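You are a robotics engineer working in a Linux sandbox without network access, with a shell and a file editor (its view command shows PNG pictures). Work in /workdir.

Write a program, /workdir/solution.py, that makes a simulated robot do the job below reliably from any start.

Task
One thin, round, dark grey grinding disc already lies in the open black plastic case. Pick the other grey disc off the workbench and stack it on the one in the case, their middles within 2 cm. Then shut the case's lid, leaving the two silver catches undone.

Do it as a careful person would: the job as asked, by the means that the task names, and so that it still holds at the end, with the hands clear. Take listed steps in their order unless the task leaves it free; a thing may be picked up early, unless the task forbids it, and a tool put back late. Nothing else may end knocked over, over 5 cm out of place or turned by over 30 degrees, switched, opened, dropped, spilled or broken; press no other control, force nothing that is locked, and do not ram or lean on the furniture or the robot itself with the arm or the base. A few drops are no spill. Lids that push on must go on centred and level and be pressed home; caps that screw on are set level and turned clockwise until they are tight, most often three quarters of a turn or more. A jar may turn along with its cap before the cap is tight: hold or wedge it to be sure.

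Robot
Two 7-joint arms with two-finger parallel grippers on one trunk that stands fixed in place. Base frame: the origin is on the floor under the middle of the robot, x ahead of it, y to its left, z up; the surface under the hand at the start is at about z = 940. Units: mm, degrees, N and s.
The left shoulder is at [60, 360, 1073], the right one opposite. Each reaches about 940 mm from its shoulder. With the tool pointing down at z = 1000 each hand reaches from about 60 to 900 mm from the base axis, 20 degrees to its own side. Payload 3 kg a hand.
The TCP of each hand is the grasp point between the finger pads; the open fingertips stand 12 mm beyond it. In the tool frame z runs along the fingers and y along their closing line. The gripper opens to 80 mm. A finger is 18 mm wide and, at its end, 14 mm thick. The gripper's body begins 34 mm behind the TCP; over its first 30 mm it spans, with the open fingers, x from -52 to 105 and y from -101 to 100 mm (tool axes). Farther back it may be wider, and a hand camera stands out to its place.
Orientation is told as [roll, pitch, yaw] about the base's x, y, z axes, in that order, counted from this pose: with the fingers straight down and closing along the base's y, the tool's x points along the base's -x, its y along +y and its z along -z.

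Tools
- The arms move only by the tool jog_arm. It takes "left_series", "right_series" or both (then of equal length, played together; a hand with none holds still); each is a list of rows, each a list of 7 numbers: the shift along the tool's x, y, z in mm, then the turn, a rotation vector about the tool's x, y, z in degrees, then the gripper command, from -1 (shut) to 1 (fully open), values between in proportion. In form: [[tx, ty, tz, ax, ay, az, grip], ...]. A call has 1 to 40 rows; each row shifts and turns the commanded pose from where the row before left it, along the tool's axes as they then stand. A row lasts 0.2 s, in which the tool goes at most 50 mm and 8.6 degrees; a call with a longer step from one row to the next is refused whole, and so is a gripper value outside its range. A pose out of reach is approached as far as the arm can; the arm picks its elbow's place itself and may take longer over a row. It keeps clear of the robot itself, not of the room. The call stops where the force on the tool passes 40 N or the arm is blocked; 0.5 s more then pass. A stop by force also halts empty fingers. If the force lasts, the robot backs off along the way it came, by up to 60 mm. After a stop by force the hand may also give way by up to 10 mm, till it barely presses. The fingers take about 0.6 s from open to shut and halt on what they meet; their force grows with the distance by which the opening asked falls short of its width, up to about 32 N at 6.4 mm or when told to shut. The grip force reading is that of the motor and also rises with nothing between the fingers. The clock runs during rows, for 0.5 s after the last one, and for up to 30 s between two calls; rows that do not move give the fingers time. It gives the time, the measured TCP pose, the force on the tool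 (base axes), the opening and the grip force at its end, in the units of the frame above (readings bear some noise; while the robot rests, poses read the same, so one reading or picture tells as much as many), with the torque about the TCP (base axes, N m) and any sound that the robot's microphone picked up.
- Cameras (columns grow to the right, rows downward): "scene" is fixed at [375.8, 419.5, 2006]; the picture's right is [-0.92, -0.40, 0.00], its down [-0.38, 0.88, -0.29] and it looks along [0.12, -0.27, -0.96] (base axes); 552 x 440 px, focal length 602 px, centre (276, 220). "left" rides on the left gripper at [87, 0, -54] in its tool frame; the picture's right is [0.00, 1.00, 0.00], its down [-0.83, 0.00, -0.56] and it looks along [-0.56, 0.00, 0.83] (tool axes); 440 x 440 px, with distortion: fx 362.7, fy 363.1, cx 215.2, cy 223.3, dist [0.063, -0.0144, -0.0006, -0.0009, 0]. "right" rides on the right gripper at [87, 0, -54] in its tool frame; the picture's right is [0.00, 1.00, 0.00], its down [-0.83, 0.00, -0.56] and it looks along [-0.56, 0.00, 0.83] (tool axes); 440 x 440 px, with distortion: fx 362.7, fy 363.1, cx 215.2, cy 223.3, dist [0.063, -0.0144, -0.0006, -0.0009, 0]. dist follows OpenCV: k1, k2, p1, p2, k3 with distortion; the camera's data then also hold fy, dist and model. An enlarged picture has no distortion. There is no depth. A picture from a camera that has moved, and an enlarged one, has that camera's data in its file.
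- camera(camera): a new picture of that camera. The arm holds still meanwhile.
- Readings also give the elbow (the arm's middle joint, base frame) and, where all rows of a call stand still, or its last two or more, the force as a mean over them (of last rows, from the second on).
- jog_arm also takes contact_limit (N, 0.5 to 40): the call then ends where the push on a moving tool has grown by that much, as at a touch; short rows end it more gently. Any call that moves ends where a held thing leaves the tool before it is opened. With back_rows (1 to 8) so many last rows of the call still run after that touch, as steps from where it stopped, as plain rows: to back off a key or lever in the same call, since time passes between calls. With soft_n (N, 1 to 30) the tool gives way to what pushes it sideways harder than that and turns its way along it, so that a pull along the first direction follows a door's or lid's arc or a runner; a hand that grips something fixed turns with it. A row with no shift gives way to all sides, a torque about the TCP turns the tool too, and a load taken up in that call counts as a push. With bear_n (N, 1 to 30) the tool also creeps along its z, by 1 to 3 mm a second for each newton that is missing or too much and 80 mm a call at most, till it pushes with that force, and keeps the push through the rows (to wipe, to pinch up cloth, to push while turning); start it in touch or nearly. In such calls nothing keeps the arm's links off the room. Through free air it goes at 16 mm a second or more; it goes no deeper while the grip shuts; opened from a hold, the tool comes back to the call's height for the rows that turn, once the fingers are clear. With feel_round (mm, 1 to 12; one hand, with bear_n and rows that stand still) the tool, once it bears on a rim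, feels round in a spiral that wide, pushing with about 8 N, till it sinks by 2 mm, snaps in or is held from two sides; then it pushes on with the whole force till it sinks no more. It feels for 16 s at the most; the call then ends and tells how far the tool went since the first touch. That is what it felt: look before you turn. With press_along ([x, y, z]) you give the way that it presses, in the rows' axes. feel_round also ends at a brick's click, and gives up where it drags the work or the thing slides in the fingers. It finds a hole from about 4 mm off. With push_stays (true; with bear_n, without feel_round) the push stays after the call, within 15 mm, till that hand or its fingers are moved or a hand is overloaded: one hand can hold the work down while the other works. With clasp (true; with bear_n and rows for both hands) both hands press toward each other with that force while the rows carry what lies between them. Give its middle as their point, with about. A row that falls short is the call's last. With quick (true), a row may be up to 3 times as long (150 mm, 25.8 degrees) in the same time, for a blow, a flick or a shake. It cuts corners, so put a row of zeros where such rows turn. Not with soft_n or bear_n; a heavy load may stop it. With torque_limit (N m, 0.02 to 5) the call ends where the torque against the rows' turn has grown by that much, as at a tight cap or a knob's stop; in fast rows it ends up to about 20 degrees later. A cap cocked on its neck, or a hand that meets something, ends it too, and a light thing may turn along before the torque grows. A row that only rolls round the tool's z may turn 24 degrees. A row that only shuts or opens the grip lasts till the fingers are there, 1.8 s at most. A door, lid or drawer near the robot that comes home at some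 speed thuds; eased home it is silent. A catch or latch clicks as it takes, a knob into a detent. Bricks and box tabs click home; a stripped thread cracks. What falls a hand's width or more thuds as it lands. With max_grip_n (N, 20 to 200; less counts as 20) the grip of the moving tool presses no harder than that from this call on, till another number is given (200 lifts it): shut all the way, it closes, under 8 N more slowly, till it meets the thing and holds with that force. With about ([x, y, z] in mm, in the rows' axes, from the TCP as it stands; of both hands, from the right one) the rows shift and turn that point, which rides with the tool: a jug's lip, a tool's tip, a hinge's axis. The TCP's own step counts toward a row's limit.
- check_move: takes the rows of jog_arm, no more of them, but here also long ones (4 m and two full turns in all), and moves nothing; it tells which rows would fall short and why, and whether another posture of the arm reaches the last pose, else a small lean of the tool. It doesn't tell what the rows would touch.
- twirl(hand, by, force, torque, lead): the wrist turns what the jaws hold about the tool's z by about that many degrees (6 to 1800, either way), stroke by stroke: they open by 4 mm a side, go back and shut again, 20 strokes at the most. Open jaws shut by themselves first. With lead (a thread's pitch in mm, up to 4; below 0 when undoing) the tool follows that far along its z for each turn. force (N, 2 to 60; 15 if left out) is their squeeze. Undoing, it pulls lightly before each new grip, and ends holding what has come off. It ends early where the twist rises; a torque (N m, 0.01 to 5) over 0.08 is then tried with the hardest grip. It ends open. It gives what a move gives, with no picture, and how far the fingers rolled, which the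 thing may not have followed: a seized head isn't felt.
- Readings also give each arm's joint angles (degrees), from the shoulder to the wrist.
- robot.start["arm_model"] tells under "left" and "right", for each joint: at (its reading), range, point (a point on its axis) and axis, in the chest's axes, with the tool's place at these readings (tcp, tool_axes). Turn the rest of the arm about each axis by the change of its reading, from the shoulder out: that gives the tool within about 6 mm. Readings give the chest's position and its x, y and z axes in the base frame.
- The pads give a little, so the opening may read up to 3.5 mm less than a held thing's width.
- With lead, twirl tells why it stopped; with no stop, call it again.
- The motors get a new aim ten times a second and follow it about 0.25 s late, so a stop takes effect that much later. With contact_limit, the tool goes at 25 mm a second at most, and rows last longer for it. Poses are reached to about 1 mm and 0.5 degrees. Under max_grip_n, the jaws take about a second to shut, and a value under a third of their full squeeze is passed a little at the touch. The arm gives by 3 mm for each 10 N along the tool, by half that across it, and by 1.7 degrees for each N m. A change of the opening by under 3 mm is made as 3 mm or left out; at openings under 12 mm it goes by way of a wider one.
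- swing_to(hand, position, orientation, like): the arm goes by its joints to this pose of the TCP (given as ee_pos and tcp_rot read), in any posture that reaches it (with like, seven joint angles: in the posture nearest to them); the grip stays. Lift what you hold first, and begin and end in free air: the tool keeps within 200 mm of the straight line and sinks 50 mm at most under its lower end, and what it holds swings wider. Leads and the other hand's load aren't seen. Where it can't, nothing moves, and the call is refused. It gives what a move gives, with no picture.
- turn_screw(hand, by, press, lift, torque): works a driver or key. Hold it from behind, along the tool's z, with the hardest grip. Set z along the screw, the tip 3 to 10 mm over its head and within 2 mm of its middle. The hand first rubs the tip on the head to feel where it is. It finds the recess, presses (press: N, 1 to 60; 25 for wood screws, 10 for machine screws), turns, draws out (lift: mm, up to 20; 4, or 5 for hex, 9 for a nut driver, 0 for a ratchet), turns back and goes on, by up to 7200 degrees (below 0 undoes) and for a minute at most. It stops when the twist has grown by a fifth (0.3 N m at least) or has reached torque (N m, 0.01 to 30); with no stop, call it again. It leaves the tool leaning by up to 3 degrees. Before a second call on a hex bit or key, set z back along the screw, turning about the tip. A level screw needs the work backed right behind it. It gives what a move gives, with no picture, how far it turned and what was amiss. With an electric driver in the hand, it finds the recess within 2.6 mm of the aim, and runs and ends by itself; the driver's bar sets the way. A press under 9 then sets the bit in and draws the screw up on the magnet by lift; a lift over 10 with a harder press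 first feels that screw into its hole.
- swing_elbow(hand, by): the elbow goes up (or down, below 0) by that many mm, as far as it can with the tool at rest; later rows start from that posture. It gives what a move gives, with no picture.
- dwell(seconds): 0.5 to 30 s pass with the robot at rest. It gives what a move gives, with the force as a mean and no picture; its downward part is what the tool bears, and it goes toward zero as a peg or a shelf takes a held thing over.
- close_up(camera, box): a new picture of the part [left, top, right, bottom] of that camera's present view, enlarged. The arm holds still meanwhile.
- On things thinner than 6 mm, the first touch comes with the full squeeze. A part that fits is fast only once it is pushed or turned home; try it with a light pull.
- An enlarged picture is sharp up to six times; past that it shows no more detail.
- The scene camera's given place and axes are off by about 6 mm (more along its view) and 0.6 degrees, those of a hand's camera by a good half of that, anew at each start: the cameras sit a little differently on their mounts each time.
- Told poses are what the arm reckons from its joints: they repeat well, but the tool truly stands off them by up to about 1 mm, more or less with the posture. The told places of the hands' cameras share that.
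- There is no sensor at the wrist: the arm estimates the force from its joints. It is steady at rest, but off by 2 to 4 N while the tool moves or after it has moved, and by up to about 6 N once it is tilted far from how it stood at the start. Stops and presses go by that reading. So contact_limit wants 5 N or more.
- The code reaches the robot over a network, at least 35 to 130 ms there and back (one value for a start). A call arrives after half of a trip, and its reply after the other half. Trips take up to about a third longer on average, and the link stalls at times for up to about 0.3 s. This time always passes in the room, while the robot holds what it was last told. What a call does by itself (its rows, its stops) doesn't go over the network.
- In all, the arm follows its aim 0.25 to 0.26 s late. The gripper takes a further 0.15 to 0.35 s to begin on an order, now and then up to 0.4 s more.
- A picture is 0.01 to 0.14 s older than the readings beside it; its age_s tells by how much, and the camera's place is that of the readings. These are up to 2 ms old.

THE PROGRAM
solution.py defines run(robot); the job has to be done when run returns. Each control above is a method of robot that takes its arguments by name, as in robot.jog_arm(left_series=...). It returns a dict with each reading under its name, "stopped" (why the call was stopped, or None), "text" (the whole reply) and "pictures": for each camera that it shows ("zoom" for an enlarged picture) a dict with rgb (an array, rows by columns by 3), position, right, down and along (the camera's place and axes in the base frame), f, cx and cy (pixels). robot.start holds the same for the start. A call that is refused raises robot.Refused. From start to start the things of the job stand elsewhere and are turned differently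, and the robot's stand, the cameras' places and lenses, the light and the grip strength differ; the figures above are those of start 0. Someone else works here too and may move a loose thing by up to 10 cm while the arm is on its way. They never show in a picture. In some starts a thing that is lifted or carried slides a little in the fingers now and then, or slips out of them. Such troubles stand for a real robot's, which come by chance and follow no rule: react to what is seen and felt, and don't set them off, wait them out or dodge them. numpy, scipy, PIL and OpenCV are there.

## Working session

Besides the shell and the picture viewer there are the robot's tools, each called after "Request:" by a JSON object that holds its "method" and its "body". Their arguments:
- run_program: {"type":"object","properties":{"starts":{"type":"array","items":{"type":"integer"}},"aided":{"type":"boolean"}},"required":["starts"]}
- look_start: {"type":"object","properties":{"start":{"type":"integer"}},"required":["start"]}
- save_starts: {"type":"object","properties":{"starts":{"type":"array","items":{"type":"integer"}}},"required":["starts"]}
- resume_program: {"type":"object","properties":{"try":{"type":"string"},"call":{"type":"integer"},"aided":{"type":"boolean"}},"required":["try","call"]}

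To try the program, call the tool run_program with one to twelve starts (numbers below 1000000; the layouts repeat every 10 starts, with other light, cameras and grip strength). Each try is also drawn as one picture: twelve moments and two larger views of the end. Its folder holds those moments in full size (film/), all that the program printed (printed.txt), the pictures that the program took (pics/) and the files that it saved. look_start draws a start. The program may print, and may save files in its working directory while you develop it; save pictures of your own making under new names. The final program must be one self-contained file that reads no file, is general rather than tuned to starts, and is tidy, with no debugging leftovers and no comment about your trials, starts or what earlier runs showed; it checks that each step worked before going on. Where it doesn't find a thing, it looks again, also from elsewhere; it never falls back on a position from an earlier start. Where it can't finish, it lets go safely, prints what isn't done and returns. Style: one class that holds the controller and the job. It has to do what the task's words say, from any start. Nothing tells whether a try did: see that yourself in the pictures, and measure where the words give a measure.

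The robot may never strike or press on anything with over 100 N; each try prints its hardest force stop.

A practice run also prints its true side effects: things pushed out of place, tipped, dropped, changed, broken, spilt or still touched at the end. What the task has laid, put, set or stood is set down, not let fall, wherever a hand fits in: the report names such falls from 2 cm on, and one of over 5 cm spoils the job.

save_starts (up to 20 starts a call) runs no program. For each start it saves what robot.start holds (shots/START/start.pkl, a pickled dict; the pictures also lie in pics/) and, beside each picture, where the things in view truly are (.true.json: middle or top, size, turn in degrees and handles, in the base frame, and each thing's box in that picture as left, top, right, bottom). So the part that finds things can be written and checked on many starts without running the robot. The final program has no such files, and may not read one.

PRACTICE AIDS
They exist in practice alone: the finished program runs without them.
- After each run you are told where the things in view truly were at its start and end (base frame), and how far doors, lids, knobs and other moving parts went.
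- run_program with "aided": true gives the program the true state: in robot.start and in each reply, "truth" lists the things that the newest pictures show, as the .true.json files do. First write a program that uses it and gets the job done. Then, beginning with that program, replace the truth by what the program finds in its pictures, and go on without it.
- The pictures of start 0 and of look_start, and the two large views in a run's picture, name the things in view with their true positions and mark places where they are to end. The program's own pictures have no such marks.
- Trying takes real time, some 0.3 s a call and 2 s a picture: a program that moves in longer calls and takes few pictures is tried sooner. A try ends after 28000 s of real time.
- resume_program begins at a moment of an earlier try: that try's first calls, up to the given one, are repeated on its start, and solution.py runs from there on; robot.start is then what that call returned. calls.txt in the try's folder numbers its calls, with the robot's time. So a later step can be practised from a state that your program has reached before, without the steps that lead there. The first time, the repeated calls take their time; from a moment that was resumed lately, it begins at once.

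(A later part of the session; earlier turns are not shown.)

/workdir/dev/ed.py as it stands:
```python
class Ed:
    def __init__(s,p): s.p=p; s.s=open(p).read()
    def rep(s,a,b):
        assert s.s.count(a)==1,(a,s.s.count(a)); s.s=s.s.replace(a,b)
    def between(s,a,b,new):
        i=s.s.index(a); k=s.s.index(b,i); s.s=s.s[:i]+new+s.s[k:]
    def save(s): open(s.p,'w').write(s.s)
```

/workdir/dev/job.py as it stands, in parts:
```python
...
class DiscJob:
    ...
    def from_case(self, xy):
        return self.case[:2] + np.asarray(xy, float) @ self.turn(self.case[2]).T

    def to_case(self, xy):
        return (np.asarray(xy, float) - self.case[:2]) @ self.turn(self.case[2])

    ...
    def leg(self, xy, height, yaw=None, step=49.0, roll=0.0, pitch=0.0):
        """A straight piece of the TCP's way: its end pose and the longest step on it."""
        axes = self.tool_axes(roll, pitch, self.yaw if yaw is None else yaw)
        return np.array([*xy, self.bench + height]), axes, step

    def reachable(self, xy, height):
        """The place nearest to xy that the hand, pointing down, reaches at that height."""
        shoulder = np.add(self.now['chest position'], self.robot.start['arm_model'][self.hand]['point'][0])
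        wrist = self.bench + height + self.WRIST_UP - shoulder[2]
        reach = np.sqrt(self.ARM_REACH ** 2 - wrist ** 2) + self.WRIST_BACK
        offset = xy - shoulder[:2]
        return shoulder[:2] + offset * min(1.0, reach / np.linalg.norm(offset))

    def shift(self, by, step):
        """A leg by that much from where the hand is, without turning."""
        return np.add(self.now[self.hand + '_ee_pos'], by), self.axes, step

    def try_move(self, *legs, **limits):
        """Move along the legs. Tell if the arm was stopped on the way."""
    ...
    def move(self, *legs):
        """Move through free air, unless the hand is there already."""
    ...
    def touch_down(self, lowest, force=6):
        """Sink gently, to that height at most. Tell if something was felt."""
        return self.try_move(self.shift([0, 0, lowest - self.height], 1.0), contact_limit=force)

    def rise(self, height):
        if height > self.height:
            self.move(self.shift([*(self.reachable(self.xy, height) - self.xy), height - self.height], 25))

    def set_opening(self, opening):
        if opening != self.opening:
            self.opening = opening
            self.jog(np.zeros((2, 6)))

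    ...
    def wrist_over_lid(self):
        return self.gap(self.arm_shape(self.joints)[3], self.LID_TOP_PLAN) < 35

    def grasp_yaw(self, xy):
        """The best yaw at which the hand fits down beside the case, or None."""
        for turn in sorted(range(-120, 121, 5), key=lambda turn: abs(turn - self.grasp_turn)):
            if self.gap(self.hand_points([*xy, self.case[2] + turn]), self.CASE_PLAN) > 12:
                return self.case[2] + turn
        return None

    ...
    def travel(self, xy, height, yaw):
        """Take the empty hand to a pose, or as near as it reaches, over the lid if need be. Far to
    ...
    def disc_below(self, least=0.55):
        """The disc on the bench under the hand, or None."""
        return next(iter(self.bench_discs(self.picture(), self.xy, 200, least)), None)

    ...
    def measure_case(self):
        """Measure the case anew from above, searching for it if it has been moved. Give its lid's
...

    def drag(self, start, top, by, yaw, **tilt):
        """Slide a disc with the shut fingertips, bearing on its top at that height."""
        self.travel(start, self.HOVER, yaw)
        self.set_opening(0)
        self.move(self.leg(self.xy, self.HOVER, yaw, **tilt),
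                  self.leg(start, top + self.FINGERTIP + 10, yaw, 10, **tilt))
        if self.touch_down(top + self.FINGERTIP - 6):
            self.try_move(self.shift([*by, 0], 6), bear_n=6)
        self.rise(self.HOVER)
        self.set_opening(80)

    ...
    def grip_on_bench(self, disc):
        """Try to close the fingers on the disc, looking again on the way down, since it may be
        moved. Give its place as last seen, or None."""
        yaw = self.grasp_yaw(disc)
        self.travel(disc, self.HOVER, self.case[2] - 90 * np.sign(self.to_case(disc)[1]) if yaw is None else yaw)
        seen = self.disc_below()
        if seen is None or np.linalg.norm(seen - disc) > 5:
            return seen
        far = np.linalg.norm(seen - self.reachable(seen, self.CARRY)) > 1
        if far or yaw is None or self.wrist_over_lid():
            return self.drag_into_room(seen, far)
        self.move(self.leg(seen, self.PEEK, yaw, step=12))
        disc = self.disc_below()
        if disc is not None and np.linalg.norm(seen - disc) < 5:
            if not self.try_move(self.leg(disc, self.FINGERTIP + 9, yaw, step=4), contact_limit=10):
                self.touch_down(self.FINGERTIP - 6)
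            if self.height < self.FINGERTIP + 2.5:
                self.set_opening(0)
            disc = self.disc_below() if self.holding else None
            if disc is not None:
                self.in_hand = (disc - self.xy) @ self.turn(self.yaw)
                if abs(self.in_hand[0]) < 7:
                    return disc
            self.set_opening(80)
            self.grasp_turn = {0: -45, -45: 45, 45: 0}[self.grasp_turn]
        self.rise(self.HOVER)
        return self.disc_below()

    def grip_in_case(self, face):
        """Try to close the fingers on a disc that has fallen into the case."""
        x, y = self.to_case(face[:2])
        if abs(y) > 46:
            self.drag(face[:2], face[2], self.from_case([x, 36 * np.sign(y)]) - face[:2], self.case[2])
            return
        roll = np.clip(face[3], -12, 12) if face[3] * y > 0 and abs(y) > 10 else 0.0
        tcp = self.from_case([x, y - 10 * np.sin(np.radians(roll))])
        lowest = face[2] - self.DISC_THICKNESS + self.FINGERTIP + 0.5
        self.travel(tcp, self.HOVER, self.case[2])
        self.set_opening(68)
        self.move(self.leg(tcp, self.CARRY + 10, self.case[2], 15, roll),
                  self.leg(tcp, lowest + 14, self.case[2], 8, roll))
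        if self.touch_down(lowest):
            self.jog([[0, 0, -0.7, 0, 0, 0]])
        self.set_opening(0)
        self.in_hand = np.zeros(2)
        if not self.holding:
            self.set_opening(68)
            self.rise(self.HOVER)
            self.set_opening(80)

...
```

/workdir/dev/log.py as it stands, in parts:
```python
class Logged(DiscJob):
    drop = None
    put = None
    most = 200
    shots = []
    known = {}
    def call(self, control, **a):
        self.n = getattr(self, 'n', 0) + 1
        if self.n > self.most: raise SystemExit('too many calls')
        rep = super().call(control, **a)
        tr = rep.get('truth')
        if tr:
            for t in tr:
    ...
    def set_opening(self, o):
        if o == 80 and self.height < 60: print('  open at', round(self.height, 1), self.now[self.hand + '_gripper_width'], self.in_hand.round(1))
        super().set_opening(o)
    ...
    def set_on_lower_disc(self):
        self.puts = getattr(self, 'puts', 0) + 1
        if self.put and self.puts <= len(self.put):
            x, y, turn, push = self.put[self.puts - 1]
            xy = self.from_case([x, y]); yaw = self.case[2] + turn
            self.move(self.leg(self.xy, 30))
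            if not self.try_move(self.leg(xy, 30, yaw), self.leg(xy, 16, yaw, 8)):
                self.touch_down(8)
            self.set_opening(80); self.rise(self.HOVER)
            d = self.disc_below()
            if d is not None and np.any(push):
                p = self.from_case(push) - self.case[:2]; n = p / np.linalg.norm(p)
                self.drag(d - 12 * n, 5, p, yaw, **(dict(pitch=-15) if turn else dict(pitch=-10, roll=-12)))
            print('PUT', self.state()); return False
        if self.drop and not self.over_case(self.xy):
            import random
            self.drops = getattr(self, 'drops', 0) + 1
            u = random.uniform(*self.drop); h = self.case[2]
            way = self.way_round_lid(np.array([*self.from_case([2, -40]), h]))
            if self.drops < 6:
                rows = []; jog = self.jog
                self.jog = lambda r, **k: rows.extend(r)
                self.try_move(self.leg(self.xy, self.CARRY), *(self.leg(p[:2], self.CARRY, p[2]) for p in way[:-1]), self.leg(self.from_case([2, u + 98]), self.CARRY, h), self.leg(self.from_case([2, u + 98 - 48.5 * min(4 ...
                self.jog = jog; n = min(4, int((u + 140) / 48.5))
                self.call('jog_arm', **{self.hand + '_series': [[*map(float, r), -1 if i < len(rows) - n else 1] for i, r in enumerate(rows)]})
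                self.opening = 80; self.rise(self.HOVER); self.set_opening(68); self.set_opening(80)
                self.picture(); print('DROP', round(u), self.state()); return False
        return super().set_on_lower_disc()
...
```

Request:
{"method": "run_program", "body": {"starts": [127,131], "aided": true}}

```text
start 127: the program ran to its end; ended at 171 s after 104 calls; force stops 0; side effects: none; picture: runs/018_start127/film.png
truly, at the start (base frame, mm): grinding disc middle [803.0, 317.0, 942.0], turned 131.0 degrees; grinding disc middle [545.0, 95.0, 946.0], turned 180.0 degrees; bit case lid middle [649.0, 117.0, 1054.0], turned to 110.0 degrees (shut 0.0, open 110.0); left catch of the bit case middle [494.0, 248.0, 970.0], turned to 70.0 degrees (shut 0.0, open 70.0); grinding point middle [559.0, 194.0, 951.0], turned -10.0 degrees; brown paper middle [462.0, -80.0, 941.0], its own corners [[496.0, 23.0, 940.0], [411.0, 16.0, 940.0], [428.0, -184.0, 940.0], [513.0, -176.0, 940.0]], 100% lying open; rag middle [621.0, -297.0, 954.0], its own corners [[630.0, -276.0, 941.0], [538.0, -247.0, 941.0], [627.0, -405.0, 941.0], [750.0, -310.0, 941.0]], 27% lying open; grinding point middle [554.0, 165.0, 951.0], turned -10.0 degrees; bit case middle [550.0, 135.0, 967.0], turned -100.0 degrees; right catch of the bit case middle [458.0, 48.0, 970.0], turned to 70.0 degrees (shut 0.0, open 70.0)
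truly, at the end (base frame, mm): grinding disc middle [695.0, 250.0, 942.0], turned 41.0 degrees; grinding disc middle [545.0, 95.0, 946.0], turned -180.0 degrees; bit case lid middle [650.0, 117.0, 1054.0], turned to 110.0 degrees (shut 0.0, open 110.0); grinding point middle [559.0, 194.0, 951.0], turned -10.0 degrees; grinding point middle [554.0, 164.0, 951.0], turned -10.0 degrees; bit case middle [550.0, 135.0, 967.0], turned -100.0 degrees; left catch of the bit case middle [493.0, 248.0, 970.0], turned to 70.0 degrees (shut 0.0, open 70.0); right catch of the bit case middle [459.0, 47.0, 970.0], turned to 70.0 degrees (shut 0.0, open 70.0); rag middle [621.0, -297.0, 954.0], its own corners [[630.0, -276.0, 941.0], [538.0, -247.0, 941.0], [627.0, -405.0, 941.0], [750.0, -310.0, 941.0]], 27% lying open; radio volume knob middle [1041.0, 98.0, 996.0], turned to 0.0 degrees (shut 0.0, open 270.0); radio tuning knob middle [1041.0, 51.0, 996.0], turned to 0.0 degrees (shut 0.0, open 270.0); radio middle [1092.0, 150.0, 1036.0], turned -90.0 degrees; squeeze bottle middle [725.0, -570.0, 1060.0], turned 180.0 degrees; brown paper middle [462.0, -80.0, 941.0], its own corners [[496.0, 23.0, 940.0], [411.0, 16.0, 940.0], [428.0, -184.0, 940.0], [513.0, -176.0, 940.0]], 100% lying open
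truly, parts that move: bit case lid turns from 0 (shut) to 110 (open) degrees: 110 at the start, 110 to 110 on the way, 110 at the end; left catch of the bit case turns from 0 (shut) to 70 (open) degrees: 70 at the start, 70 to 70 on the way, 70 at the end; right catch of the bit case turns from 0 (shut) to 70 (open) degrees: 70 at the start, 70 to 70 on the way, 70 at the end; radio volume knob turns from 0 (shut) to 270 (open) degrees: 0 at the start, 0 to 0 on the way, 0 at the end; radio tuning knob turns from 0 (shut) to 270 (open) degrees: 0 at the start, 0 to 0 on the way, 0 at the end
calib True [ 1.6 -1.8  8.4] case [550.7 133.  -10.3] lower [546.2  94.2]
single [546.7  93.8   8.2]
drag [ 8. 45.] d(1,-38,6 t0) d(215,226,2 t0) p(-2,32,11 t0 y0) p(-3,62,11 t0 y0) => d(1,-38,6 t0) d(216,268,2 t0) p(-2,32,11 t0 y0) p(-3,62,11 t0 y0)
bench [214. 223.] -> [217. 266.] 
bench [217. 266.] -> [217. 268.] HELD [-0.5 -0.3] yaw -10
  open at 11.6 58.5 [-0.5 -0.3]
drag [ -22. -120.] d(120,263,2 t0) d(2,-38,6 t0) p(-2,32,11 t0 y0) p(-2,62,11 t0 y0) => d(121,141,2 t0) d(2,-38,6 t0) p(-2,32,11 t0 y0) p(-2,62,11 t0 y0)
PUT d(121,141,2 t0) d(2,-38,6 t0) p(-2,32,11 t0 y0) p(-2,62,11 t0 y0)
SHORT goal [122. 141.] 115 at [123. 139.] 128 [   0.   -2. -100.] [-132.  -24.  134.   95.   20.   69. -102.] clock: 115.2 left_ee_pos: [696.7, 247.8, 1068.5] left_tcp_rot: [0.1, -1.6, -100.4] left_ft_force: [2.6, -1.5, 25.5] left_wrist_torque: [-0.94, 0.67, 0.05] left_gripper_width: 80.0 left_gripper_force: 0.1 left_joint angles: [-131.5, -23.5, 134.0, 95.2, 19.6, 69.2, -102.5] left_elbow: [223.0, 264.8, 1
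Trying again: the arm does not get to where it has to go.
insp None low [  2.6 -39. ] d(122,141,2 t0) d(2,-38,6 t0) p(-1,31,11 t0 y0) p(-2,61,11 t0 y0)
search d(122,141,2 t0) d(2,-38,6 t0) p(-1,31,11 t0 y0) p(-2,61,11 t0 y0)
SHORT goal [120. 140.] 115 at [122. 140.] 128 [   0.   -2. -100.] [-131.  -23.  134.   96.   19.   69. -102.] clock: 142.1 left_ee_pos: [694.6, 249.6, 1068.4] left_tcp_rot: [0.0, -1.6, -100.0] left_ft_force: [4.6, -0.2, 23.0] left_wrist_torque: [-0.94, 0.71, 0.03] left_gripper_width: 80.0 left_gripper_force: 0.1 left_joint angles: [-131.2, -23.1, 133.8, 95.7, 19.4, 69.1, -102.2] left_elbow: [221.2, 266.0, 1
Trying again: the arm does not get to where it has to go.
insp None low [  2.6 -39. ] d(122,141,2 t0) d(2,-38,6 t0) p(-2,31,11 t0 y0) p(-2,62,11 t0 y0)
search d(122,141,2 t0) d(2,-38,6 t0) p(-2,31,11 t0 y0) p(-2,62,11 t0 y0)
SHORT goal [120. 140.] 115 at [122. 139.] 129 [   0.   -1. -100.] [-130.  -23.  133.   96.   19.   69. -102.] clock: 169.7 left_ee_pos: [695.2, 248.1, 1068.8] left_tcp_rot: [0.3, -1.2, -100.3] left_ft_force: [3.9, -1.9, 24.7] left_wrist_torque: [-0.9, 0.72, 0.11] left_gripper_width: 80.0 left_gripper_force: 0.1 left_joint angles: [-130.4, -23.3, 133.1, 95.8, 19.4, 68.7, -102.4] left_elbow: [220.0, 264.8, 13
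Not done: stack the disc and shut the lid; the arm does not get to where it has to go.

start 131: the program ran to its end; ended at 174 s after 116 calls; force stops 0; side effects: none; picture: runs/018_start131/film.png
truly, at the start (base frame, mm): grinding disc middle [598.0, 312.0, 942.0], turned 115.0 degrees; grinding disc middle [445.0, 95.0, 946.0], turned 180.0 degrees; bit case lid middle [549.0, 117.0, 1054.0], turned to 110.0 degrees (shut 0.0, open 110.0); left catch of the bit case middle [394.0, 248.0, 970.0], turned to 70.0 degrees (shut 0.0, open 70.0); right catch of the bit case middle [358.0, 48.0, 970.0], turned to 70.0 degrees (shut 0.0, open 70.0); brown paper middle [362.0, -80.0, 941.0], its own corners [[396.0, 23.0, 940.0], [311.0, 16.0, 940.0], [328.0, -183.0, 940.0], [413.0, -176.0, 940.0]], 100% lying open; bit case middle [450.0, 135.0, 967.0], turned -100.0 degrees; grinding point middle [459.0, 194.0, 951.0], turned -10.0 degrees; grinding point middle [454.0, 165.0, 951.0], turned -10.0 degrees; rag middle [521.0, -297.0, 954.0], its own corners [[530.0, -276.0, 941.0], [438.0, -247.0, 941.0], [527.0, -405.0, 941.0], [650.0, -310.0, 941.0]], 27% lying open
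truly, at the end (base frame, mm): grinding disc middle [443.0, 92.0, 951.0], turned 89.0 degrees; bit case lid middle [449.0, 134.0, 1009.0], turned to -0.0 degrees (shut 0.0, open 110.0); bit case middle [450.0, 134.0, 967.0], turned -100.0 degrees; right catch of the bit case middle [358.0, 47.0, 970.0], turned to 70.0 degrees (shut 0.0, open 70.0); left catch of the bit case middle [394.0, 247.0, 970.0], turned to 70.0 degrees (shut 0.0, open 70.0); brown paper middle [362.0, -80.0, 941.0], its own corners [[396.0, 23.0, 940.0], [311.0, 16.0, 940.0], [328.0, -183.0, 940.0], [413.0, -176.0, 940.0]], 100% lying open; rag middle [521.0, -297.0, 954.0], its own corners [[530.0, -276.0, 941.0], [438.0, -247.0, 941.0], [527.0, -405.0, 941.0], [650.0, -310.0, 941.0]], 27% lying open; squeeze bottle middle [625.0, -570.0, 1060.0], turned 180.0 degrees
truly, parts that move: bit case lid turns from 0 (shut) to 110 (open) degrees: 110 at the start, -0 to 110 on the way, -0 at the end; left catch of the bit case turns from 0 (shut) to 70 (open) degrees: 70 at the start, 70 to 70 on the way, 70 at the end; right catch of the bit case turns from 0 (shut) to 70 (open) degrees: 70 at the start, 70 to 70 on the way, 70 at the end; radio volume knob turns from 0 (shut) to 270 (open) degrees: 0 at the start, 0 to 0 on the way, 0 at the end; radio tuning knob turns from 0 (shut) to 270 (open) degrees: 0 at the start, 0 to 0 on the way, 0 at the end
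calib True [2.1 0.1 3. ] case [448.4 133.4  -9.8] lower [445.4  93.7]
single [445.1  93.5   8.8]
bench [118. 212.] -> [117. 200.] 
bench [117. 200.] -> [118. 199.] HELD [ 0.4 -0.2] yaw -84
  open at 12.4 58.3 [ 0.4 -0.2]
drag [ -21. -120.] d(121,262,2 t0) d(3,-38,6 t0) p(0,32,11 t0 y0) p(0,62,11 t0 y0) => d(119,187,2 t0) d(3,-38,6 t0) p(0,32,11 t0 y0) p(0,62,11 t0 y0)
PUT d(119,187,2 t0) d(3,-38,6 t0) p(0,32,11 t0 y0) p(0,62,11 t0 y0)
bench [119. 186.] -> [195. 179.] 
drag [16. 91.] d(196,180,2 t0) d(3,-38,6 t0) p(0,32,11 t0 y0) p(0,62,11 t0 y0) => d(195,271,2 t0) d(3,-38,6 t0) p(0,32,11 t0 y0) p(0,62,11 t0 y0)
bench [195. 179.] -> [195. 270.] 
bench [195. 270.] -> [197. 268.] HELD [-0.2 -1.5] yaw -9
  t 117.5 at [  5. -38.] 49.6  the held thing left the tool; the comma
insp [  3.2 -39.6  14.    0.    0. ] low [  3.2 -39.6] d(3,-38,6 t0) d(3,-39,11 t0) p(0,33,11 t0 y0) p(0,62,11 t0 y0)
incase True 22.1 58.1
insp [  1.7 -41.9  14.    0.    0. ] low [  1.7 -41.9] d(2,-41,11 t0) d(3,-39,6 t0) p(0,32,11 t0 y0) p(0,62,11 t0 y0)
Done: the disc is stacked and the lid is shut.
```

```bash
cd /workdir && python - <<'E'
import sys; sys.path.insert(0,'dev')
from ed import Ed
e=Ed('dev/job.py')
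e.between("    def drag(self","        self.move(self.leg(seen, self.PEEK",'''    def drag(self, start, top, by, **tilt):
        """From hovering nearby, slide a disc with the shut fingertips bearing on its top."""
        self.set_opening(0)
        self.move(self.leg(self.xy, self.HOVER, **tilt),
                  self.leg(start, top + self.FINGERTIP + 10, step=10, **tilt))
        if self.touch_down(top + self.FINGERTIP - 6):
            self.try_move(self.shift([*by, 0], 6), bear_n=6)
        self.rise(self.HOVER)
        self.set_opening(80)

    def too_far(self, disc):
        return np.linalg.norm(disc - self.reachable(disc, self.CARRY)) > 1

    def drag_into_room(self, disc):
        """Slide the disc on the bench well into reach and away from the case's end, with the
        wrist leaning off the lid. Give its place as last seen, or None."""
        x, y = self.to_case(disc)
        away = np.sign(y)
        if abs(y) < 115:
            raise RuntimeError('the hand has no room at the loose disc')
        if self.too_far(disc):
            yaw, tilt = self.case[2], {'roll': -12 * away, 'pitch': -10}
        else:
            yaw, tilt = self.case[2] - 90 * away, {'pitch': -15}
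        self.travel(self.from_case([x, away * max(abs(y), 185)]), self.HOVER, yaw)
        seen = self.disc_below()
        if seen is None or np.linalg.norm(seen - disc) > 5:
            return seen
        by = self.reachable(self.from_case([x, away * max(abs(y) + 20, 270)]), self.INSPECT) - seen
        self.drag(seen + 14 * by / np.linalg.norm(by), self.DISC_THICKNESS, by, **tilt)
        seen = self.disc_below()
        self.measure_case()
        return seen

    def grip_on_bench(self, disc):
        """Try to close the fingers on the disc, looking again on the way down, since it may be
        moved. Give its place as last seen, or None."""
        yaw = self.grasp_yaw(disc)
        if yaw is None or self.too_far(disc):
            return self.drag_into_room(disc)
        self.travel(disc, self.HOVER, yaw)
        seen = self.disc_below()
        if seen is None or np.linalg.norm(seen - disc) > 5:
            return seen
        if self.wrist_over_lid():
            return self.drag_into_room(seen)
''')
e.rep('''            self.drag(face[:2], face[2], self.from_case([x, 36 * np.sign(y)]) - face[:2], self.case[2])
''','''            self.travel(face[:2], self.HOVER, self.case[2])
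            self.drag(face[:2], face[2], self.from_case([x, 36 * np.sign(y)]) - face[:2])
''')
e.save()
l=Ed('dev/log.py')
l.rep("self.drag(d - 12 * n, 5, p, yaw, **","self.drag(d - 12 * n, 5, p, **")
l.rep("if self.drops < 6:","if self.drops <= self.ndrops:")
l.rep("    put = None\n","    put = None\n    ndrops = 1\n")
l.rep("        if o == 80 and self.height < 60:","        if o == 80 and self.height < 60 and not self.put:")
l.save()
E
cat dev/job.py dev/log.py | sed 's/    drop = None/    drop = (0, 150)/; s/most = 200/most = 190/' > solution.py
```

```text
(no output)
```

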